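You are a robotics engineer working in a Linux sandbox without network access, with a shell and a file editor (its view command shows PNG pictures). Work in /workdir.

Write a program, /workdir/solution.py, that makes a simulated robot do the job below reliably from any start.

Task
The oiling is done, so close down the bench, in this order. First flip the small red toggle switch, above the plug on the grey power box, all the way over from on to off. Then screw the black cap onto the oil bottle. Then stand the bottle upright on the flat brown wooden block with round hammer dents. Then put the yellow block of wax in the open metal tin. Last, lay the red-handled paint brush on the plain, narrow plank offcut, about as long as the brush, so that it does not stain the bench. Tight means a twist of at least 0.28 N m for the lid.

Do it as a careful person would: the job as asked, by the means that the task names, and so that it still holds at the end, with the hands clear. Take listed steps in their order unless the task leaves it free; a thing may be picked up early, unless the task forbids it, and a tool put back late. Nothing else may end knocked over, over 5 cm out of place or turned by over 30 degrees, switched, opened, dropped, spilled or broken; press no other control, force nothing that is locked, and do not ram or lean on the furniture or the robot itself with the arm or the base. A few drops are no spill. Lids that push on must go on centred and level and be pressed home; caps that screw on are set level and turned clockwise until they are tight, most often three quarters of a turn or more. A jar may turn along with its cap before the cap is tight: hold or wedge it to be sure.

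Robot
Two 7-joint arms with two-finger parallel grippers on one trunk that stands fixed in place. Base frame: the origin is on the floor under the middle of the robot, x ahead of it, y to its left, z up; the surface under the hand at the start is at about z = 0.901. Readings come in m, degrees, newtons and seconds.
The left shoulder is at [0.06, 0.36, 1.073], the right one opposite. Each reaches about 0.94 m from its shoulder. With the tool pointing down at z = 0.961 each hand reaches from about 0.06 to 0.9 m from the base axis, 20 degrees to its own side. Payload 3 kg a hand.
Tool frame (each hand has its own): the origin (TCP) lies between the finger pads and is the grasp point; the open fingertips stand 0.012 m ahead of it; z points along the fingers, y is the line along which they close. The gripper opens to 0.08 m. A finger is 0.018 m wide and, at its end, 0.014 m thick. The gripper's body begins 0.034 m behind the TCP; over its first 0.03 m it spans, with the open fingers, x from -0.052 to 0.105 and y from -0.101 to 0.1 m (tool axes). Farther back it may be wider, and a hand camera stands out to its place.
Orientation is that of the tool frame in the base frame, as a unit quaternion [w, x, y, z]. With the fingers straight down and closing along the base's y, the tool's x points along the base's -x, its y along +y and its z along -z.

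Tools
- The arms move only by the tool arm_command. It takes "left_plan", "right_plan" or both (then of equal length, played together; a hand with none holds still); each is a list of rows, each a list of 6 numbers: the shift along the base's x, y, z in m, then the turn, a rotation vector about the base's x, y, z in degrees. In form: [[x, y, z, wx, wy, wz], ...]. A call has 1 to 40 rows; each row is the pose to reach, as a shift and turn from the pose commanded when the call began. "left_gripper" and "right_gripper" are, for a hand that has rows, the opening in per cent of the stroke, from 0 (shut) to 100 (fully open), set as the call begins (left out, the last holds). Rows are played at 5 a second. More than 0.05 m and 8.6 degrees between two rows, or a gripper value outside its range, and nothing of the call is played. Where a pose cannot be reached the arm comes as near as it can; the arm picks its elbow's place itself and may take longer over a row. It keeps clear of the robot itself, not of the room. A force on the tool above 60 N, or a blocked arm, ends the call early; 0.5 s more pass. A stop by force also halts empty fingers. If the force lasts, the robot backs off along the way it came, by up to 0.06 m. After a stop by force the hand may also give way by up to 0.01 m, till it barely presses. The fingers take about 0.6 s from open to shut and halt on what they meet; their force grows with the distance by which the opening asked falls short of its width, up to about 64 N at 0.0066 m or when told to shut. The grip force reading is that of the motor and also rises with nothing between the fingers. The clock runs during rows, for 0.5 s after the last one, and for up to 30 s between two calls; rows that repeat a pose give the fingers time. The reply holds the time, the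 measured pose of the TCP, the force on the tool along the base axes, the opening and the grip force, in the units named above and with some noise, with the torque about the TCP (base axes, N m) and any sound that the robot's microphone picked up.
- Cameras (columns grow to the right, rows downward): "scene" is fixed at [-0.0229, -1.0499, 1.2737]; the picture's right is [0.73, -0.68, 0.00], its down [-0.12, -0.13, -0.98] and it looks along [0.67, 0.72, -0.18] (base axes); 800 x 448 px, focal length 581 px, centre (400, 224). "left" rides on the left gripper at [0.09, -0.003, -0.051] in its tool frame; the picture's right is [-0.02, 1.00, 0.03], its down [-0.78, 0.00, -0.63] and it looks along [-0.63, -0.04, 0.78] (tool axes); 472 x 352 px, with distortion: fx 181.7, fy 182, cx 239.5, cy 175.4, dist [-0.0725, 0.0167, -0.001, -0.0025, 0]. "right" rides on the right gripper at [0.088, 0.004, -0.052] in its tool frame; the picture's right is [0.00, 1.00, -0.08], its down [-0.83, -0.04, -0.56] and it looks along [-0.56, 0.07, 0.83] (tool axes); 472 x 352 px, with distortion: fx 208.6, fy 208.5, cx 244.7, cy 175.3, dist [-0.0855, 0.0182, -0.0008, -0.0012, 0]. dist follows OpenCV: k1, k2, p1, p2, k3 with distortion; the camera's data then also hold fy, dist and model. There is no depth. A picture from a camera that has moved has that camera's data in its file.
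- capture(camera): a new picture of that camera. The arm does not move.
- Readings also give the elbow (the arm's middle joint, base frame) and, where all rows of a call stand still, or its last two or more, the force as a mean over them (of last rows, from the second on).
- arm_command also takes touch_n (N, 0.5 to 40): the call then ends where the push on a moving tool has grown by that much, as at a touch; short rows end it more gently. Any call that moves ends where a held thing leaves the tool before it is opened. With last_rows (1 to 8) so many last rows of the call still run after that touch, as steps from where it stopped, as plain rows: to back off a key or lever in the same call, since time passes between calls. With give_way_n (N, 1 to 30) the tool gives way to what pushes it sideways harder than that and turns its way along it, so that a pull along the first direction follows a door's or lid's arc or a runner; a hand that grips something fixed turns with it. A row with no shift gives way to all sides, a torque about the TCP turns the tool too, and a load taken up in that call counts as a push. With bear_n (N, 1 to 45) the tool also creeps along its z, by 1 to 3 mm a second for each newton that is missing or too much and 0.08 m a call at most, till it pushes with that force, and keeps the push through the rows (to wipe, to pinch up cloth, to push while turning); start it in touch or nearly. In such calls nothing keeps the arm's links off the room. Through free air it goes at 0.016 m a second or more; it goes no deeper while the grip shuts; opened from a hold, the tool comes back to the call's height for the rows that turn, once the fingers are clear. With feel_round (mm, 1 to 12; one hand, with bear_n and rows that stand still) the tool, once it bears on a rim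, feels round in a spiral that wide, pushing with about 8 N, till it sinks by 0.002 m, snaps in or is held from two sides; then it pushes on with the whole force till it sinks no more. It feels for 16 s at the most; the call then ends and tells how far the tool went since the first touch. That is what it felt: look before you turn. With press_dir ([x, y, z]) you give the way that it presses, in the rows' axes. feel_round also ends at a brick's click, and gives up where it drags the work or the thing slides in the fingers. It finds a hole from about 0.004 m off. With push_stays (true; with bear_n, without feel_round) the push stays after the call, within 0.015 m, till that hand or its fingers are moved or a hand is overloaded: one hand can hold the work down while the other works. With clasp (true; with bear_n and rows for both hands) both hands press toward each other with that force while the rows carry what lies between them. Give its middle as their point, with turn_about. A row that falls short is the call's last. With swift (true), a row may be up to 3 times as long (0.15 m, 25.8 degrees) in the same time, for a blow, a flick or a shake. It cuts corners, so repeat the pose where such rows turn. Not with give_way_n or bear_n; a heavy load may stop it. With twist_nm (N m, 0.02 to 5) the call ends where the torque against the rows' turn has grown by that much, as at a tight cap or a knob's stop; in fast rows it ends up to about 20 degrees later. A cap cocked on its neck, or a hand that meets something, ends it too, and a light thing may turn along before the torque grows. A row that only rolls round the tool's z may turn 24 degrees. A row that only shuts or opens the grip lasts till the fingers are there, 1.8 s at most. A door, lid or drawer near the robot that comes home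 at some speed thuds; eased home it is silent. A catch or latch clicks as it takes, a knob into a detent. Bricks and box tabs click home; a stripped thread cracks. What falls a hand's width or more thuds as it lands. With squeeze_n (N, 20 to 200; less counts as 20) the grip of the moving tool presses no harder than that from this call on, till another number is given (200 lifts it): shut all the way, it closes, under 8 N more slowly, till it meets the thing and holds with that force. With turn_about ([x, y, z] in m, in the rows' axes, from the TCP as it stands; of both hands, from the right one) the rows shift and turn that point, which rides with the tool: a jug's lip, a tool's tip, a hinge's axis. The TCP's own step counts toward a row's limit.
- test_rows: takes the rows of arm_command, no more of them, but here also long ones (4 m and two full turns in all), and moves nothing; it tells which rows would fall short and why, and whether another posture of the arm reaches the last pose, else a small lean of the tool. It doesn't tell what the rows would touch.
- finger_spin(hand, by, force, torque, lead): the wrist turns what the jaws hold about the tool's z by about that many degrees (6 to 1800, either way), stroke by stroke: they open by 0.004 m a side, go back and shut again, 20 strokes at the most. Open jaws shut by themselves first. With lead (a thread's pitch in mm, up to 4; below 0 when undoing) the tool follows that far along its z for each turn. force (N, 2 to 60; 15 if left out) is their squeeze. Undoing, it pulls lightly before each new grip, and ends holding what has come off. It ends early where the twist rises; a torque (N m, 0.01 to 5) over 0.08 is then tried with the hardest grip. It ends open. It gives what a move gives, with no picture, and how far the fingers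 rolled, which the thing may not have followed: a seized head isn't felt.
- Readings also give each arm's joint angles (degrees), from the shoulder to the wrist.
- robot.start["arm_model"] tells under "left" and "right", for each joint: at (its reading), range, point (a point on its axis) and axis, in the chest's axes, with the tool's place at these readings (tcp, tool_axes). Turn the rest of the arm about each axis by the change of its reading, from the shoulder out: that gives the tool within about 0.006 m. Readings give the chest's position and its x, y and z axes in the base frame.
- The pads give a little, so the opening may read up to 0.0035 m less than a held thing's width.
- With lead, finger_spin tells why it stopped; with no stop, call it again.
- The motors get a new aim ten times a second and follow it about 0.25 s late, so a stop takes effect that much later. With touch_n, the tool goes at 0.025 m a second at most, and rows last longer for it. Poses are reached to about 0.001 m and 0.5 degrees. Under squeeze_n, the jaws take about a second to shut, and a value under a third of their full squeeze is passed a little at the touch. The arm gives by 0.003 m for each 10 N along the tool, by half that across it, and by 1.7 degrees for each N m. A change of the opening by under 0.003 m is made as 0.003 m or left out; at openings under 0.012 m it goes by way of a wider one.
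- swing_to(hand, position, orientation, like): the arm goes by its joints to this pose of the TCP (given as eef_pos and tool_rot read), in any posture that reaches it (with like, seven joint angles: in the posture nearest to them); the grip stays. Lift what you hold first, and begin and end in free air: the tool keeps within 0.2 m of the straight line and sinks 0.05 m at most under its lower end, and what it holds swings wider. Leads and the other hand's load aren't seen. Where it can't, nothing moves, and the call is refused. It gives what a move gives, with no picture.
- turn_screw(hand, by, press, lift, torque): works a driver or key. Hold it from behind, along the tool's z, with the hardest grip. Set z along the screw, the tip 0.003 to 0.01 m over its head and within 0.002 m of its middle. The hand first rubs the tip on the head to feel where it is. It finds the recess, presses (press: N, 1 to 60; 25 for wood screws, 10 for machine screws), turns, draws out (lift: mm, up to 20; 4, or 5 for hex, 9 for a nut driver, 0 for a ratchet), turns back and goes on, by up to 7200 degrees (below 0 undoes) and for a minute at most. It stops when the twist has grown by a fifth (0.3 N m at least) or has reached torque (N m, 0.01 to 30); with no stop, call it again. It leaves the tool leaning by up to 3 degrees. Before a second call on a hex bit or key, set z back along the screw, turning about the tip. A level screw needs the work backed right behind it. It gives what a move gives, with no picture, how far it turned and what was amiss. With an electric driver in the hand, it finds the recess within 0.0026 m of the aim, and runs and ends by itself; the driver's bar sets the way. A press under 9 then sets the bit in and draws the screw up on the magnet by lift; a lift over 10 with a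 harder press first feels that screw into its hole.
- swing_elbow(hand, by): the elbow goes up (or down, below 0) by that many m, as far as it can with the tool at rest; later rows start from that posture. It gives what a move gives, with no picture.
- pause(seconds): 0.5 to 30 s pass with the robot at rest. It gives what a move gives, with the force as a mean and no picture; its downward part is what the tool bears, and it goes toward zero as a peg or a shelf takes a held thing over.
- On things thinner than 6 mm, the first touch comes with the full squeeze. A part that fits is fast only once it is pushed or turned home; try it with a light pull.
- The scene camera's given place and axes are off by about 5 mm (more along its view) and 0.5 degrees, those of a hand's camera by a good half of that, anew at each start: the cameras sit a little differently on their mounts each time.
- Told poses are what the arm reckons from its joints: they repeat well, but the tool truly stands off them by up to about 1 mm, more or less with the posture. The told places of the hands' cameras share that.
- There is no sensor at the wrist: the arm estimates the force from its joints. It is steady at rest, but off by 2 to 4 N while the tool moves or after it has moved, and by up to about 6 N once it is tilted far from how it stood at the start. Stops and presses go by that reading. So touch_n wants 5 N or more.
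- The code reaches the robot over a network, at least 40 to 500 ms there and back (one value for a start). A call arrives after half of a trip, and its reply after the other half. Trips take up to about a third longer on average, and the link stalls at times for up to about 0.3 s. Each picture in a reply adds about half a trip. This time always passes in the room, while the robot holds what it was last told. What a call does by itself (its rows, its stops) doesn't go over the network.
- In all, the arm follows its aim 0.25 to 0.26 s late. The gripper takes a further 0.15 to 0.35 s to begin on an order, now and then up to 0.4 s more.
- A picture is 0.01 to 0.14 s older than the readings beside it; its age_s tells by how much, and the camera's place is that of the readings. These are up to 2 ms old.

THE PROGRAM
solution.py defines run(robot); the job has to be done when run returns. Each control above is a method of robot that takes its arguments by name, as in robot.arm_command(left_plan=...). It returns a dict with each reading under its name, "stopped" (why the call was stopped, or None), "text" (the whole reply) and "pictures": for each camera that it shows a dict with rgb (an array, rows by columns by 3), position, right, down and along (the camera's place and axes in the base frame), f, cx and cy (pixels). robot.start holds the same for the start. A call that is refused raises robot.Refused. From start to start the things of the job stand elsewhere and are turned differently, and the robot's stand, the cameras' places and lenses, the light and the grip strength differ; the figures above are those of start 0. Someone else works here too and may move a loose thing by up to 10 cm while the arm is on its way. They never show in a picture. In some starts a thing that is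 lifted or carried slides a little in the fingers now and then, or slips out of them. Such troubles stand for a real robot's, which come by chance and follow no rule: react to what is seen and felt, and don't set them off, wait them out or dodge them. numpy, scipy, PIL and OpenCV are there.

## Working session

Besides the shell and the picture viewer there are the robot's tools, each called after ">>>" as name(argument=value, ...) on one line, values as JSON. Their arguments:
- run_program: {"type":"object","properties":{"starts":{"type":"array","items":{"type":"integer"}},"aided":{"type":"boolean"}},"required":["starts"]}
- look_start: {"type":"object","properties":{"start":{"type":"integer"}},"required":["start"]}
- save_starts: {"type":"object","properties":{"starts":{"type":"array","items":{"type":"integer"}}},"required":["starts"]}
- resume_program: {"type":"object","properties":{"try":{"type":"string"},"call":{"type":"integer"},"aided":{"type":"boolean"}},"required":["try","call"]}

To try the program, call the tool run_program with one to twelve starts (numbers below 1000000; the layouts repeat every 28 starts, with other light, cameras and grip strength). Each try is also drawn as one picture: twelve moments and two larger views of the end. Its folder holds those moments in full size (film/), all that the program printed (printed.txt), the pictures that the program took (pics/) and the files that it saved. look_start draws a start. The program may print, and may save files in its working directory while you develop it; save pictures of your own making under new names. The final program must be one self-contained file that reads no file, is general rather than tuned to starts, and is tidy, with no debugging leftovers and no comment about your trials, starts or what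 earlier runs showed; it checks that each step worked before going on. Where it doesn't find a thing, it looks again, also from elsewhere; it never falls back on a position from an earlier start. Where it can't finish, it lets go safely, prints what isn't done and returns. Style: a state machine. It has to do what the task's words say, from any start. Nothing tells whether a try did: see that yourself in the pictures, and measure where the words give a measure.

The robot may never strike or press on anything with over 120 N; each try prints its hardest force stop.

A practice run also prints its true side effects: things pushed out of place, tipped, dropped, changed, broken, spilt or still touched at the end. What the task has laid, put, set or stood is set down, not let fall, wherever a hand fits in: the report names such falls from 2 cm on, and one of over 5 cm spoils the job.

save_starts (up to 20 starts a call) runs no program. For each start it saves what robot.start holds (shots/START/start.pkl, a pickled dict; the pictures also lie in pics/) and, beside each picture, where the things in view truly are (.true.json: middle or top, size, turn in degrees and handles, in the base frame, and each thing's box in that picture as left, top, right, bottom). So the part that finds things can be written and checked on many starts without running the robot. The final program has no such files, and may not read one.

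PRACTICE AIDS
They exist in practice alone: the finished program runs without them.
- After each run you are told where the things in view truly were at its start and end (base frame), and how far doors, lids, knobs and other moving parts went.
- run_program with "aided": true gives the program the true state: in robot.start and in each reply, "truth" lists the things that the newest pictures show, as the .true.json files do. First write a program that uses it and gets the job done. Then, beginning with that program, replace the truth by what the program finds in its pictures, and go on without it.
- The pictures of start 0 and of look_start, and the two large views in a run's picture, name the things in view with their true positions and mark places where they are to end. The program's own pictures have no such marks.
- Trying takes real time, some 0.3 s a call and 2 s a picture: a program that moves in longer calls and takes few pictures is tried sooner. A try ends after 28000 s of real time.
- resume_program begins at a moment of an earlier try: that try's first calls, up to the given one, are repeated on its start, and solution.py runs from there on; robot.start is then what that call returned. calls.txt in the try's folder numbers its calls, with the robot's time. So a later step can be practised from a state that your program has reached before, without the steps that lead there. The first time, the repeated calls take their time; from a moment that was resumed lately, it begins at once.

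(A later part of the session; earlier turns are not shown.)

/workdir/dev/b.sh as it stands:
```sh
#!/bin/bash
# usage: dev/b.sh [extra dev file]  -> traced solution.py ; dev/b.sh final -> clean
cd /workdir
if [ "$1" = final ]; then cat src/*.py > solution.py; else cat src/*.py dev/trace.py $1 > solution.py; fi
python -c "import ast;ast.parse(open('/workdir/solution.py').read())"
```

```bash
cd /workdir && cat src/30_views.py src/40_shapes.py
```

```text
# ---------------------------------------------------------------------------------- pictures

NOMINAL_BENCH = 0.901


@dataclass
class Grid:
    """A square raster on a level plane: columns run along x, rows along y."""
    centre: np.ndarray
    reach: float
    cell: float

    @property
    def size(self):
        return (2 * int(self.reach / self.cell) + 1,) * 2

    def point(self, pixels, z):
        flat = self.centre[:2] + (np.asarray(pixels, float) - self.size[0] // 2) * self.cell
        return np.concatenate([flat, np.full(flat.shape[:-1] + (1,), z)], axis=-1)


def ramp(values, low, high):
    return np.clip((values - low) / (high - low), 0, 1)


def edge_field(tone):
    """Steps and thin dark lines, whatever their contrast, as vectors of the doubled angle."""
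    dx, dy = (cv2.Sobel(tone, -1, i, 1 - i, scale=1 / 8) for i in (1, 0))
    mix = np.full((1, 3), 1 / 3)
    xx, xy, yy, grey = (cv2.transform(image, mix) for image in (dx * dx, dx * dy, dy * dy, tone))
    contrast = cv2.dilate(xx + yy, np.ones((3, 3))) + 0.1 ** 2
    hxx, hxy, hyy = (cv2.Sobel(grey, -1, i, 2 - i, scale=1 / 4) for i in (2, 1, 0))
    valley = (hxx + hyy > 0) / np.sqrt((hxx - hyy) ** 2 + 4 * hxy ** 2 + 4 * (xx + yy) + 0.25 ** 2)
    return cv2.merge([(xx - yy) / contrast, 2 * xy / contrast,
                      (hxx - hyy) * valley, 2 * hxy * valley])


def colour_masks(rgb):
    red, green, blue = cv2.split(cv2.GaussianBlur(rgb, (0, 0), 0.7))
    total = red + green + blue + 25
    return {"red": ramp((red - green - np.maximum(green - blue, 0)) / total, 0.08, 0.22),
            "yellow": ramp((green - blue - 0.5 * np.abs(red - green)) / total, 0.07, 0.135),
            "green": ramp((green - np.maximum(red, blue)) / total, 0.0, 0.04),
            "grey": ramp((red - blue) / total, 0.13, 0.06),
            "wood": ramp((red - blue) / total, 0.02, 0.07),
            "dark": ramp(total, 230, 130)}


class View:
    """A hand camera's picture, free of lens distortion, with the robot's own parts masked.

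    `mount` is the shift and turn by which the camera sits off its told place; all views of
    one camera share it.
    """
    SIZE = (520, 380)

    def __init__(self, picture, mount, spheres, radii):
        self.mount = mount
        self.told_position = np.array(picture["position"])
        self.told_axes = np.array([picture[key] for key in ("right", "down", "along")]).T
        self.focal = picture["f"]
        lens = np.array([[self.focal, 0, picture["cx"]], [0, picture["fy"], picture["cy"]], [0, 0, 1]])
        self.matrix = np.array([[self.focal, 0, self.SIZE[0] / 2],
                                [0, self.focal, self.SIZE[1] / 2], [0, 0, 1]])
        maps = cv2.initUndistortRectifyMap(lens, np.array(picture["dist"]), None, self.matrix,
                                           self.SIZE, cv2.CV_32FC1)
        raw = np.asarray(picture["rgb"], np.float32)
        self.rgb = cv2.remap(raw, *maps, cv2.INTER_CUBIC, borderMode=cv2.BORDER_REPLICATE).clip(0)
        self.tone = cv2.GaussianBlur(np.sqrt(self.rgb + 8), (0, 0), 0.7)
        self.field, self.colours = edge_field(self.tone), colour_masks(self.rgb)
        self.clear = cv2.remap(np.ones(raw.shape[:2], np.float32), *maps, cv2.INTER_NEAREST)
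        self.apply_mount()
        self._mask(spheres, radii)

    def apply_mount(self):
        self.position = self.told_position + self.told_axes @ self.mount[:3]
        self.axes = self.told_axes @ rot(self.mount[3:])

    def _mask(self, spheres, radii):
        pixels = np.stack(np.meshgrid(*(np.arange(0, n, 4) + 1.5 for n in self.SIZE)), axis=-1)
        offsets, radii = spheres - self.position, radii + 0.002
        outside = norm(offsets) > radii + 0.03
        edge = np.sqrt(1 - (radii[outside] / norm(offsets[outside])) ** 2)
        free = (unit(self.rays(pixels)) @ unit(offsets[outside]).T < edge).all(axis=-1)
        self.clear *= cv2.resize(free.astype(np.float32), self.SIZE, interpolation=cv2.INTER_NEAREST)

    def hide(self, thing):
        """Mask what lies behind a thing, slice by slice along its length."""
        points = thing.outline[np.argsort(thing.shape.outline[:, 0])]
        pixels = self.project(points[(points - self.position) @ self.axes[:, 2] > 0.02]).astype(np.int32)
        step = len(points) // 8
        for first in range(0, len(pixels), step):
            cv2.fillConvexPoly(self.clear, cv2.convexHull(pixels[first:first + 2 * step]), 0)

    def shows(self, points):
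        return self.sample(self.clear, self.project(points)) > 0.99

    def project(self, points):
        seen = (points - self.position) @ self.axes @ self.matrix.T
        return np.where(seen[..., 2:] > 0.02, seen[..., :2] / np.maximum(seen[..., 2:], 0.02), -99)

    def rays(self, pixels):
        flat = (pixels - self.matrix[:2, 2]) / self.focal
        return flat @ self.axes[:, :2].T + self.axes[:, 2]

    def on_plane(self, pixels, z):
        rays = self.rays(pixels)
        return self.position + rays * (z - self.position[2]) / np.minimum(rays[..., 2:], -1e-3)

    @staticmethod
    def sample(image, pixels):
        spots = pixels.reshape(-1, pixels.shape[-2], 2).astype(np.float32)
        return cv2.remap(image, spots, None, cv2.INTER_LINEAR).reshape(pixels.shape[:-1]
                                                                       + image.shape[2:])

    def from_above(self, image, grid, z):
        """The image as it would be laid out on the level plane at height z."""
        plane = np.column_stack([[grid.cell, 0, 0], [0, grid.cell, 0],
                                 grid.point([0, 0], z) - self.position])
        return cv2.warpPerspective(image, self.matrix @ self.axes.T @ plane, grid.size,
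                                   flags=cv2.INTER_LINEAR | cv2.WARP_INVERSE_MAP)

    def clear_from_above(self, grid, z):
        """Where that plane is seen unmasked and not at too flat an angle."""
        columns, rows = np.meshgrid(*(np.arange(n, dtype=np.float32) - n / 2 for n in self.SIZE))
        down = -(columns * self.axes[2, 0] + rows * self.axes[2, 1] + self.focal * self.axes[2, 2])
        steep = down > 0.4 * np.sqrt(columns ** 2 + rows ** 2 + self.focal ** 2)
        return cv2.erode(self.from_above(self.clear * steep, grid, z), np.ones((5, 5)))


def matched_spots(views, grid):
    """Corners that two views both show near the bench top: view, pixel, other view, pixel."""
    half, slack = 7, 9
    flats = [view.from_above(view.tone.mean(axis=2), grid, NOMINAL_BENCH) for view in views]
    masks = [cv2.erode(view.clear_from_above(grid, NOMINAL_BENCH), np.ones((21, 21))) > 0.9
             for view in views]
    border = half + slack
    pairs = []
    for i, flat in enumerate(flats):
        inner = np.zeros(flat.shape, np.uint8)
        inner[border:-border, border:-border] = masks[i][border:-border, border:-border]
        corners = cv2.goodFeaturesToTrack(flat, 350, 0.001, 8, mask=inner, blockSize=7)
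        for x, y in [] if corners is None else corners[:, 0].astype(int):
            patch = flat[y - half:y + half + 1, x - half:x + half + 1]
            for j in (j for j in range(len(views)) if j != i and masks[j][y, x]):
                window = flats[j][y - border:y + border + 1, x - border:x + border + 1]
                fit = cv2.matchTemplate(window, patch, cv2.TM_CCOEFF_NORMED)
                _, best, _, (u, v) = cv2.minMaxLoc(fit)
                if best < 0.88 or min(u, v) == 0 or max(u, v) == 2 * slack:
                    continue
                near = fit[v - 1:v + 2, u - 1:u + 2].astype(float)
                slope = np.array([near[1, 2] - near[1, 0], near[2, 1] - near[0, 1]]) / 2
                skew = (near[0, 2] + near[2, 0] - near[0, 0] - near[2, 2]) / 4
                bend = np.array([[2 * best - near[1, 0] - near[1, 2], skew],
                                 [skew, 2 * best - near[0, 1] - near[2, 1]]])
                if np.linalg.eigvalsh(bend)[0] > max(0.015, 1 - best):
                    there = np.array([x + u, y + v]) - slack + np.linalg.solve(bend, slope)
                    pairs.append((i, views[i].project(grid.point([x, y], NOMINAL_BENCH)),
                                  j, views[j].project(grid.point(there, NOMINAL_BENCH))))
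    return pairs


def calibrate(views, mounts, grid):
    """Set the cameras' mounts so that the views agree; returns the height of the bench top."""
    pairs = matched_spots(views, grid)
    if len(pairs) < 30:
        raise Setback("the pictures show too little of the bench")
    first, first_pixels, second, second_pixels = map(np.array, zip(*pairs))
    owners, pixels = np.r_[first, second], np.r_[first_pixels, second_pixels]
    spread = np.r_[np.tile([0.003] * 3 + [0.3] * 3, len(mounts)), 0.01]

    def misfits(values, softness):
        for k, mount in enumerate(mounts):
            mount[:] = (values * spread)[6 * k:6 * k + 6]
        spots, slants = np.zeros((2, len(owners), 2))
        for i, view in enumerate(views):
            view.apply_mount()
            points = view.on_plane(pixels[owners == i], NOMINAL_BENCH + values[-1] * spread[-1])
            spots[owners == i] = points[:, :2]
            slants[owners == i] = (points - view.position)[:, :2] / (view.position - points)[:, 2:]
        apart, parallax = np.subtract(*np.split(spots, 2)), unit(np.subtract(*np.split(slants, 2)))
        sideways = (apart[:, 0] * parallax[:, 1] - apart[:, 1] * parallax[:, 0]) / softness
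        upward = (apart * parallax).sum(axis=1) / softness
        errors = np.r_[sideways, upward]
        return np.r_[errors / np.sqrt(1 + errors ** 2), values * 0.0007 / softness]

    values = np.zeros(len(spread))
    for softness in (0.006, 0.003, 0.0015):
        values = least_squares(misfits, values, args=(softness,), max_nfev=25).x
    misfits(values, 1)
    return NOMINAL_BENCH + values[-1] * spread[-1]


# ------------------------------------------------------------------------------------ shapes
#
# An outline is an array of samples: point, tangent, the normals of the two faces that meet
# there, and the kind of edge. A shape's origin is the middle of its foot.

STEP, DARK_LINE, SILHOUETTE = 0, 1, 2

CAP_RADIUS, CAP_HEIGHT = 0.016, 0.016
BOTTLE_RADIUS, BOTTLE_HEIGHT, CAPPED_HEIGHT = 0.032, 0.168, 0.173
TIN_RADIUS, TIN_BORE, TIN_HEIGHT, TIN_FLOOR = 0.0425, 0.0405, 0.062, 0.004
WAX_SIZE = np.array([0.065, 0.040, 0.024])
BLOCK_SIZE = np.array([0.161, 0.111, 0.025])
OFFCUT_SIZE = np.array([0.235, 0.068, 0.034])
BRUSH_SIZE = np.array([0.220, 0.051, 0.017])
LEVER_HEIGHT, LEVER_LENGTH, LEVER_THROW = 0.200, 0.030, 25.0


def segment(a, b, faces=(UP, UP), kind=STEP, count=None):
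    a, b = np.array(a, float), np.array(b, float)
    count = count or int(np.clip(norm(b - a) / 0.008, 2, 12))
    return np.array([[*(a + t * (b - a)), *unit(b - a), *faces[0], *faces[1], kind]
                     for t in (np.arange(count) + 0.5) / count])


def polyline(corners, face=UP):
    return np.vstack([segment(a, b, (face, face)) for a, b in zip(corners, corners[1:])])


def circle(radius, z, on_wall=False, kind=STEP, count=32):
    return np.array([[*(radius * towards(a) + z * UP), *towards(a + 90),
                      *np.tile(towards(a) if on_wall else UP, 2), kind]
                     for a in np.arange(count) * 360 / count])


def flanks(radius, low, high, count):
    return np.vstack([segment(radius * towards(a) + low * UP, radius * towards(a) + high * UP,
                              (towards(a - 5), towards(a + 5)), SILHOUETTE, count)
                      for a in range(0, 360, 10)])


def box_outline(size):
    axes, parts = np.eye(3), []
    for (i, j, k), a, b in itertools.product(((0, 1, 2), (1, 2, 0), (2, 0, 1)), (-1, 1), (-1, 1)):
        middle = (a * axes[j] + b * axes[k] + UP) * size / 2
        parts.append(segment(middle - axes[i] * size / 2, middle + axes[i] * size / 2,
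                             (a * axes[j], b * axes[k])))
    return np.vstack(parts)


def ring(radius, z):
    return circle(radius, z, count=10)[:, :3]


def lattice(xs, ys, zs):
    return np.array(list(itertools.product(xs, ys, zs)), float)


@dataclass(eq=False)
class Shape:
    """What a thing looks like and how much room it takes."""
    outline: np.ndarray
    patches: list           # (colour, points that show it); "not ..." for points that don't
    level: float            # height of the part by which it is first spotted
    solids: list            # (x, y, top, half sizes or radii)
    period: float = 0.0     # turn after which it looks the same; 0 if round
    scales: tuple = (1.0,)
    upright: bool = False   # its turn shows in its front only, not from above
    least: float = 0.17     # the lowest score that counts as seen


def box_shape(size, colour, **options):
    inside = lattice((-0.3, 0, 0.3), (-0.25, 0.25), (1,)) * size
    return Shape(box_outline(size), [(colour, inside)], size[2],
                 [(0, 0, size[2], size[:2] / 2)], 180, **options)


def cap_shape(foot):
    top = foot + CAP_HEIGHT
    outline = [circle(CAP_RADIUS - 0.0005, top), circle(CAP_RADIUS, foot, on_wall=True),
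               flanks(CAP_RADIUS, foot, top, 3)]
    patches = [("grey", ring(0.008, top)), ("dark", ring(0.013, foot + 0.004))]
    if not foot:
        patches.append(("not dark", ring(0.036, CAP_HEIGHT / 2)))
    return Shape(np.vstack(outline), patches, top, [(0, 0, top, (CAP_RADIUS,))])


def bottle_shape(capped):
    body = [flanks(BOTTLE_RADIUS - 0.0005, 0.01, 0.105, 6), circle(0.031, 0.105, count=16),
            circle(0.0315, 0.033, on_wall=True, count=16)]
    solids = [(0, 0, 0.12, (0.037,)), (0, 0, 0.14, (0.03,)), (0, 0, CAPPED_HEIGHT, (0.018,))]
    if capped:
        cap = cap_shape(CAPPED_HEIGHT - CAP_HEIGHT)
        return Shape(np.vstack([cap.outline, *body]), cap.patches, cap.level, solids)
    collar = circle(0.014, 0.153, kind=DARK_LINE, count=40)
    return Shape(np.vstack([collar, *body]), [("wood", lattice([0], [0], [0.03, 0.06]))], 0.153, solids)


def tin_shape():
    outline = [circle(TIN_RADIUS, TIN_HEIGHT, count=48), circle(TIN_BORE, TIN_HEIGHT, count=24),
               circle(TIN_RADIUS, 0, on_wall=True), flanks(TIN_RADIUS - 0.0005, 0, TIN_HEIGHT, 5)]
    return Shape(np.vstack(outline), [("grey", ring(0.028, TIN_HEIGHT))],
                 TIN_HEIGHT, [(0, 0, TIN_HEIGHT, (TIN_RADIUS, TIN_BORE - 0.0035))])


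def brush_shape():
    z = BRUSH_SIZE[2] / 2 + 0.001
    side = [(-0.112, 0.005), (-0.102, 0.0135), (-0.081, 0.015), (-0.038, 0.0095),
            (-0.021, 0.013), (0.014, 0.025), (0.106, 0.025)]
    corners = [(x, y, z) for x, y in side] + [(x, -y, z) for x, y in side[::-1]]
    outline = [polyline(corners + corners[:1])]
    outline += [segment((x, -0.022, 0.016), (x, 0.022, 0.016)) for x in (0.014, 0.054)]
    handle = lattice((-0.09, -0.07, -0.05, -0.03, -0.01, 0.005), (-0.005, 0.005), [z])
    head = lattice((0.03, 0.07, 0.095), (-0.012, 0.012), [z])
    return Shape(np.vstack(outline), [("red", handle), ("grey", head)], z,
                 [(-0.06, 0, 0.017, (0.05, 0.015)), (0.05, 0, 0.017, (0.06, 0.026))], 360)


def charger_shape():
    rails = polyline([(-0.055, -0.030, 0.054), (0.067, -0.030, 0.054),
                      (0.067, 0.058, 0.054), (-0.055, 0.058, 0.054)])
    top = lattice((-0.04, 0), (-0.055, 0, 0.03), [0.054])
    return Shape(box_outline(np.array([0.146, 0.146, 0.042])),
                 [("green", rails[:, :3]), ("not green", top), ("grey", top)], 0.054,
                 [(0, 0, 0.054, (0.075, 0.075))], 360)


def beam_shape():
    """The end of the timber that lies along the bench, with its mortise; x runs along it."""
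    top = 0.12
    end = [(0.3, -0.07, top), (0, -0.07, top), (0, 0.07, top), (0.3, 0.07, top)]
    mortise = [(0.044, -0.019, top), (0.044, 0.019, top), (0.136, 0.019, top), (0.136, -0.019, top)]
    return Shape(np.vstack([polyline(end), polyline(mortise + mortise[:1])]),
                 [("dark", lattice((0.06, 0.09, 0.12), [0], [top])),
                  ("not dark", lattice((0.02, 0.09, 0.16), (-0.045, 0.045), [top]))], top,
                 [(0.4, 0, top, (0.4, 0.07)), (0.26, 0, 0.195, (0.07, 0.03)),
                  (0.45, 0.13, 0.072, (0.3, 0.07))], 360)


def lever_axis(angle, shares):
    return LEVER_HEIGHT * UP - np.outer(shares, LEVER_LENGTH * rot([0, angle, 0])[:, 0])


def power_box_shape(angle):
    """The box on its post, x pointing into its face, with the lever `angle` above level."""
    front = [-1.0, 0, 0]
    face = [(0, -0.052, 0.09), (0, -0.052, 0.248), (0, 0.052, 0.248), (0, 0.052, 0.09)]
    socket = [(-0.009, -0.042, 0.09), (-0.009, -0.042, 0.155),
              (-0.009, 0.042, 0.155), (-0.009, 0.042, 0.09)]
    lever = box_outline(np.array([LEVER_LENGTH, 0.011, 0.008]))
    lever[:, :3] -= [LEVER_LENGTH / 2, 0, 0.004]
    lever[:, :12] = (lever[:, :12].reshape(-1, 3) @ rot([0, angle, 0]).T).reshape(-1, 12)
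    lever[:, 2] += LEVER_HEIGHT
    red = lever_axis(angle, (0.4, 0.6, 0.8))
    beside = lattice([0], (-0.035, 0.035), (0.18, 0.2, 0.225))
    return Shape(np.vstack([polyline(face, front), polyline(socket, front), lever]),
                 [("red", red), ("not red", beside), ("grey", beside)], red[1, 2],
                 [(0.025, 0, 0.25, (0.025, 0.054)), (0.07, 0, 0.272, (0.025, 0.072)),
                  (0.022, -0.075, 0.23, (0.012, 0.025)), (-0.02, 0, 0.14, (0.02, 0.022)),
                  (-0.005, 0, 0.158, (0.006, 0.044))], 360, upright=True)


SHAPES = {"power box": power_box_shape(LEVER_THROW), "beam": beam_shape(),
          "bottle": bottle_shape(capped=False), "charger": charger_shape(), "tin": tin_shape(),
          "block": box_shape(BLOCK_SIZE, "wood", scales=(0.94, 1.0, 1.06), least=0.3),
          "offcut": box_shape(OFFCUT_SIZE, "wood", scales=(0.94, 1.0, 1.06), least=0.3),
          "cap": cap_shape(0), "wax": box_shape(WAX_SIZE, "yellow"), "brush": brush_shape()}
SWITCHED_OFF = power_box_shape(-LEVER_THROW)
CAPPED_BOTTLE = bottle_shape(capped=True)
```

```bash
cd /workdir && cat src/50_find.py && cat dev/trace.py && cat dev/sub.py
```

```text
# ---------------------------------------------------------------------------- finding things


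@dataclass(eq=False)
class Thing:
    """A shape at a place."""
    shape: Shape
    position: np.ndarray
    axes: np.ndarray
    scale: float = 1.0
    score: float = 0.0

    @property
    def yaw(self):
        return heading(self.axes[:, 0])

    def point(self, local):
        return self.position + self.scale * np.asarray(local) @ self.axes.T

    @property
    def outline(self):
        return self.point(self.shape.outline[:, :3])

    def solids(self):
        yaw = self.yaw if self.shape.period else None
        return [Solid(self.point([x, y, top]), self.scale * np.array(half), yaw, self.scale * top)
                for x, y, top, half in self.shape.solids]

    def twins(self):
        """The thing at each of the turns at which it is the same."""
        return [replace(self, axes=self.axes @ rot(angle * UP))
                for angle in np.arange(0, 360, self.shape.period or 15)]


def in_sight(points, eye, screens):
    """Which of the points no solid hides from the eye."""
    rays = points[:, None] + np.linspace(0.015, 0.24, 16)[:, None] * unit(eye - points)[:, None]
    middle, spread = rays.mean(axis=0), norm(np.ptp(points, axis=0))
    free = np.ones(len(points), bool)
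    for solid in screens:
        if solid.distance(middle).min() < spread:
            free &= solid.distance(rays).min(axis=1) > 0
    return free


class Evidence:
    """Rates places close to a guess by how well the shape's edges and colours fit the views."""

    def __init__(self, guess, views, screens=()):
        self.shape, self.parts, self.screens = guess.shape, [], screens
        outline, glimpses = guess.shape.outline, 0.0
        points, kind = guess.outline, outline[:, 12]
        for view in views:
            eye = unit(view.position - points) @ guess.axes
            first, second = ((eye * outline[:, i:i + 3]).sum(axis=1) for i in (6, 9))
            shown = np.where(kind == SILHOUETTE, first * second < 0, np.maximum(first, second) > 0.12)
            pixels = view.project(points)
            run = view.project(guess.point(outline[:, :3] + 1e-3 * outline[:, 3:6])) - pixels
            seen = shown & view.shows(points)
            seen &= in_sight(points, view.position, screens if seen.any() else ())
            if seen.sum() < max(0.3 * shown.sum(), 6):
                continue
            doubled = -(unit(run[seen]) @ [1, 1j]) ** 2
            wanted = np.column_stack([doubled.real, doubled.imag])
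            dark = (kind[seen] == DARK_LINE)[:, None]
            weight = view.focal / norm(view.position - points).mean() / shown.sum()
            self.parts.append((view, outline[seen, :3], np.hstack([wanted * ~dark, wanted * dark]), weight))
            glimpses += seen.sum() / shown.sum()
        self.support = glimpses / (glimpses + 0.1 * len(views))

    def rate(self, things):
        positions = np.array([thing.position for thing in things])[:, None]
        frames = np.array([thing.scale * thing.axes.T for thing in things])
        edges, total = np.zeros(len(things)), 1e-9
        for view, points, wanted, weight in self.parts:
            field = view.sample(view.field, view.project(positions + points @ frames))
            edges += weight * (field * wanted).sum(axis=(1, 2))
            total += weight * len(points)
        return edges / total

    def colours(self, thing):
        """The geometric mean, over the shape's patches, of the share that has the right colour."""
        shares = []
        for colour, points in self.shape.patches:
            right = total = 1e-9
            for view, *_ in self.parts:
                pixels = view.project(thing.point(points))
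                clear = view.sample(view.clear, pixels)
                clear *= in_sight(thing.point(points), view.position, self.screens)
                found = view.sample(view.colours[colour.split()[-1]], pixels)
                right += (clear * (1 - found if colour.startswith("not") else found)).sum()
                total += clear.sum()
            shares.append(right / total)
        return float(np.prod(shares) ** (1 / len(shares)))


def refine(guess, views, screens=(), step=0.003, shifts=(0, 1), turns=None):
    """Climb to the best fit, shifting along and turning about the thing's own given axes."""
    shape, axes = guess.shape, np.eye(3)
    size = norm(np.ptp(shape.outline[:, :2], axis=0)) / 2
    if turns is None:
        turns = (2,) if shape.period else ()
    evidence, best, edges = Evidence(guess, views, screens), guess, 0.0
    for _ in range(22):
        options = [best]
        for amount in (-step, -step / 3, step / 3, step):
            options += [replace(best, position=best.position + amount * best.axes[:, i]) for i in shifts]
            options += [replace(best, axes=best.axes @ rot(np.degrees(amount / size) * axes[i]))
                        for i in turns]
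            if len(shape.scales) > 1:
                options.append(replace(best, scale=np.clip(best.scale + amount / size, 0.89, 1.11)))
        rates = evidence.rate(options)
        best, edges = options[rates.argmax()], rates.max()
        if rates.argmax() == 0:
            step /= 3
            if step < 2e-4:
                break
    return replace(best, score=edges * evidence.colours(best) * evidence.support)


def candidates(shape, views, grid, foot, count):
    """Rough places where the views, laid on the plane of the shape's level, agree with it."""
    z, margin = foot + shape.level, int(0.32 / grid.cell)
    patches = [patch for patch in shape.patches if patch[0].endswith(shape.patches[0][0])]
    layers, cover = np.zeros(grid.size + (4 + len(patches),), np.float32), 0.15 * len(views)
    for view in views:
        clear = view.clear_from_above(grid, z)[..., None]
        maps = [view.from_above(view.colours[colour.split()[-1]], grid, z) for colour, _ in patches]
        layers += clear * np.dstack([edge_field(view.from_above(view.tone, grid, z)), *maps])
        cover = cover + clear
    layers = [np.pad(cv2.GaussianBlur(layer, (0, 0), 0.6), margin) for layer in cv2.split(layers / cover)]
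    outline = shape.outline[(np.abs(shape.outline[:, 2] - shape.level) < 1e-4)
                            & (np.abs(shape.outline[:, 5]) < 0.1)]
    variants = list(itertools.product(np.arange(0, shape.period or 1, 4.0), shape.scales))
    best, which = np.full(grid.size, -9, np.float32), np.zeros(grid.size, int)
    for index, (yaw, scale) in enumerate(variants):
        turn = rot(yaw * UP)[:2].T
        doubled = -(outline[:, 3:6] @ turn @ [1, 1j]) ** 2 / max(len(outline), 1)
        terms = [(2 * int(row[12]) + i, row[:3], weight) for row, both in zip(outline, doubled)
                 for i, weight in enumerate((both.real, both.imag))]
        terms += [(4 + i, point, (-0.25 if colour.startswith("not") else 0.25) / len(points))
                  for i, (colour, points) in enumerate(patches) for point in points]
        total = np.zeros(grid.size, np.float32)
        for layer, point, weight in terms:
            x, y = margin + np.rint(scale * point @ turn / grid.cell).astype(int)
            cv2.scaleAdd(layers[layer][y:y + len(total), x:x + len(total)], weight, total, total)
        which[total > best] = index
        best = np.maximum(best, total)
    found = []
    for _ in range(count):
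        _, _, _, (x, y) = cv2.minMaxLoc(best)
        yaw, scale = variants[which[y, x]]
        found.append(Thing(shape, grid.point([x, y], foot), rot(yaw * UP), scale))
        cv2.circle(best, (x, y), int(0.012 / grid.cell), -9, -1)
    return found


def upright_candidates(shape, views, grid, foot, count):
    """Rough places from small spots of the shape's colour, each turned to where it fits best."""
    colour, local = shape.patches[0][0], shape.patches[0][1].mean(axis=0)
    spots, found = [], []
    for view in views:
        tint = view.colours[colour] * view.clear
        plain = cv2.blur(np.maximum(view.colours["grey"], view.colours["dark"]), (21, 21))
        _, _, sizes, pixels = cv2.connectedComponentsWithStats((tint > 0.4).astype(np.uint8))
        merits = view.sample((tint - cv2.blur(tint, (21, 21))) * plain, pixels)
        spots += [(merit, spot) for merit, spot, area in
                  zip(merits, view.on_plane(pixels, foot + shape.level), sizes[:, cv2.CC_STAT_AREA])
                  if 3 < area < 600 and norm(spot[:2] - grid.centre[:2]) < grid.reach]
    for _, spot in sorted(spots, key=lambda entry: -entry[0])[:3 * count]:
        turns = [rot((heading(spot) + angle) * UP) for angle in range(-60, 61, 4)]
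        options = [Thing(shape, spot - axes @ local, axes) for axes in turns]
        found.append(options[Evidence(options[len(options) // 2], views).rate(options).argmax()])
    return found


def search(shape, views, centre, reach, screens=()):
    """The best fits of a shape that stands on the level plane around a centre."""
    grid = Grid(centre, reach, 0.003 if reach > 0.25 else 0.002)
    guesses = (upright_candidates if shape.upright else candidates)(shape, views, grid, centre[2], 6)
    return [refine(guess, views, screens) for guess in guesses]




# ======== dev tracing (not part of the final file)
import pickle as _pickle, sys as _sys, time as _time, traceback as _tb, builtins as _b
_plain_run = run; np.set_printoptions(suppress=True)
class _Proxy:
    def __init__(s, robot):
        s._r = robot; s.start = robot.start; s.Refused = robot.Refused; s.n = 0; s.rd = dict(robot.start); s.T = {}; s.pics = []
    def __getattr__(s, name):
        f = getattr(s._r, name)
        def call(**a):
            fr = _sys._getframe(1); st = []
            while fr:
                if fr.f_code.co_name not in ('call','command','play','run','<module>','<listcomp>','w','_w') and fr.f_globals is globals(): st.append(fr.f_code.co_name)
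                fr = fr.f_back
            try: r = f(**a)
            except s.Refused as e: print('refused', name, '<'.join(st[:3]), str(e)[:150]); raise
            s.n += 1
            for t in r.get('truth', []):
                o = s.T.get(t['name'])
                if t['name'] not in ('wood chip','oak peg'): s.T[t['name']] = t
            if name == 'capture':
                p = dict(r['pictures'][a['camera']]); p.update(cam=a['camera'], tag='survey' if 'survey' in st else '<'.join(st), truth=dict(s.T), n=s.n, readings={k: v for k, v in s.rd.items() if k not in ('pictures','truth','text')}); s.pics.append(p)
                if 'sweep' not in st: _log('%d snap#%d %s %s' % (s.n, len(s.pics)-1, a['camera'][0], '<'.join(st[1:])))
                return r
            s.rd.update(r)
            if getattr(s, 'job', None) and s.job.bench.height:
                B = s.job.bench
                for H in B.hands:
                    if H.side+'_plan' in a or a.get('hand') == H.side:
                        gap = H.arm_clearance(np.array(s.rd[H.side+'_joint angles']), B.solids() + B.clutter)[0]
                        if gap < 0.02: print('arm gap %.3f call %d %s' % (gap, s.n, '<'.join(st[:3])))
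            if r['stopped'] and ('blocked' in r['stopped'] or 'its limit' in r['stopped']): print('call %d %s: %s' % (s.n, '<'.join(st[:3]), r['stopped'][:150]))
            if 'sweep' in st and not r['stopped']: return r
            for h in ('left','right'):
                if h+'_plan' in a or a.get('hand') == h or name == 'pause':
                    o = {k: round(v, 2) if isinstance(v, float) else v for k, v in a.items() if not k.endswith('_plan') and k not in ('position','orientation','like','hand','seconds')}
                    g = s.rd; F = lambda v, d: ','.join('%.*f' % (d, x) for x in v)
                    _log('%d t%.0f %s %s n%d p%s o%.1f F%s Mz%.2f q%s %s %s %s' % (s.n, g['t'], h[0], '<'.join(st[:3]), len(a.get(h+'_plan', [])), F(np.array(g[h+'_eef_pos'])*1e3, 1), 1e3*g[h+'_opening'], F(g[h+'_ft_force'], 0), g[h+'_moment'][2], F(g[h+'_joint angles'], 0) if 'go' in st or 'swing' in st else '', str(o)[1:-1].replace("'", '').replace(h+'_', ''), 'STOP '+r['stopped'].split('): ')[-1][:48] if r['stopped'] else '', 'HEARD %s' % r['heard'] if r.get('heard') else ''))
            return r
        return call
def _log(*a): _b.print(*a, file=_logf); _logf.flush()
def print(*a): _b.print(*a); _log('##', *a)
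_TN = {'cap':'lid','bottle':'linseed oil bottle','tin':'open tin','brush':'paint brush','wax':'beeswax block','block':'striking block','offcut':'wood offcut'}
def _d(t): return '%s yaw%.0f s%.2f' % (np.round(t.position*1e3, 1), t.yaw, t.score)
def _after(cls, name, g):
    f = getattr(cls, name); static = isinstance(cls.__dict__[name], staticmethod)
    def _w(*a, **k):
        r = f(*a, **k); g(r, *a); return r
    setattr(cls, name, staticmethod(_w) if static else _w)
def run(robot):
    global _logf, _P
    _logf = open('log.txt', 'w'); _P = P = _Proxy(robot); keep = []
    tru = lambda n: (lambda t: ' true %s yaw%s' % (np.round(np.array(t['centre'])*1e3, 1), t.get('yaw')) if t else '')(P.T.get(_TN.get(n)))
    def state(b): keep.append(dict(pic=len(P.pics)-1, height=b.height, mounts={h.side: h.mount.copy() for h in b.hands}, things={n: (t.position, t.axes, t.scale) for n, t in b.things.items()}, held={h.load.name: (h.held.position, h.held.axes) for h in b.hands if h.load}))
    _after(Bench, 'locate', lambda r, b, n, *a: (state(b), _log('   locate', n, r, _d(b.things[n]), tru(n))))
    _after(Bench, 'survey', lambda r, b, *a: (state(b), _log('   survey z %.4f' % b.height, '; '.join(n+' '+_d(t) for n, t in b.things.items()))))
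    def yel(r, b, views):
        if 'wax' in b.handled and 'tin' in b.things:
            mouth = b.things['tin'].point(np.vstack([ring(r, TIN_HEIGHT) for r in (0.012, 0.022, 0.03)]))
            _log('   yellow', r, np.round([np.mean(v.sample(v.colours['yellow']*v.clear, v.project(mouth))) for v in views], 2))
    _after(Bench, 'wax_in_tin', yel); _after(Hand, 'go', lambda r, h, way, *a: r or print('fell short', h.side, len(way), np.round(way[-1][1][-1][0]-h.pose[0], 3), h.joints))
    _after(Handling, 'follow_slide', lambda r, *a: _log('   grasp', np.round(a[-2].load.grasp.position*1e3, 1), np.round(rotvec(a[-2].load.grasp.axes @ FINGERS_DOWN), 1), 'held', _d(a[-2].held), tru(a[-2].load.name)))
    global refine
    _rf = refine
    def refine(g, *a, **k):
        r = _rf(g, *a, **k); who = _sys._getframe(1).f_code.co_name
        if who not in ('<genexpr>', 'search', 'locate'): _log('   refine', who, _d(r))
        return r
    try: P.job = Job(P); P.job.run()
    except Exception: print(_tb.format_exc())
    _log('END', [(n, P.T[n]['tilt'], P.T[n]['foot_top_z']) for n in ('beeswax block', 'open tin', 'lid', 'linseed oil bottle') if n in P.T])
    _log('cpu %.0f' % _time.process_time())
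    for p in P.pics: p['rgb'] = cv2.imencode('.png', np.asarray(p['rgb']))[1]
    _pickle.dump(P.pics, open('pics.pkl', 'wb')); _pickle.dump(keep, open('states.pkl', 'wb'))
def sub(f,a,b,n=1):
    s=open(f).read(); assert s.count(a)>=1,(f,a); open(f,'w').write(s.replace(a,b) if n==0 else s.replace(a,b,n))
def between(f,a,b,new):
    s=open(f).read(); i=s.index(a); j=s.index(b,i+1) if b else len(s); open(f,'w').write(s[:i]+new+s[j:])
```

```bash
cd /workdir && dev/b.sh && cat dev/lg.sh && ls runs | tail -3
```

```text
#!/bin/bash
# usage: dev/lg.sh RUN from to  (line numbers) or dev/lg.sh RUN pattern before after
f=$(ls -d /workdir/runs/$1)/log.txt
if [[ $2 =~ ^[0-9]+$ ]]; then sed -n "$2,$3p" $f; else grep -m${5:-1} -B${3:-6} -A${4:-0} -- "$2" $f; fi | sed 's/STOP the force.*/STOP/; s/STOP the torque.*/STOPT/; s/touch_n: 7.0//; s/  */ /g; s/gripper: [0-9.]*//; s/<travel<home_in//; s/inspect<home_in<//' | cut -c1-170
019_start52
019_start64
019_start77
```

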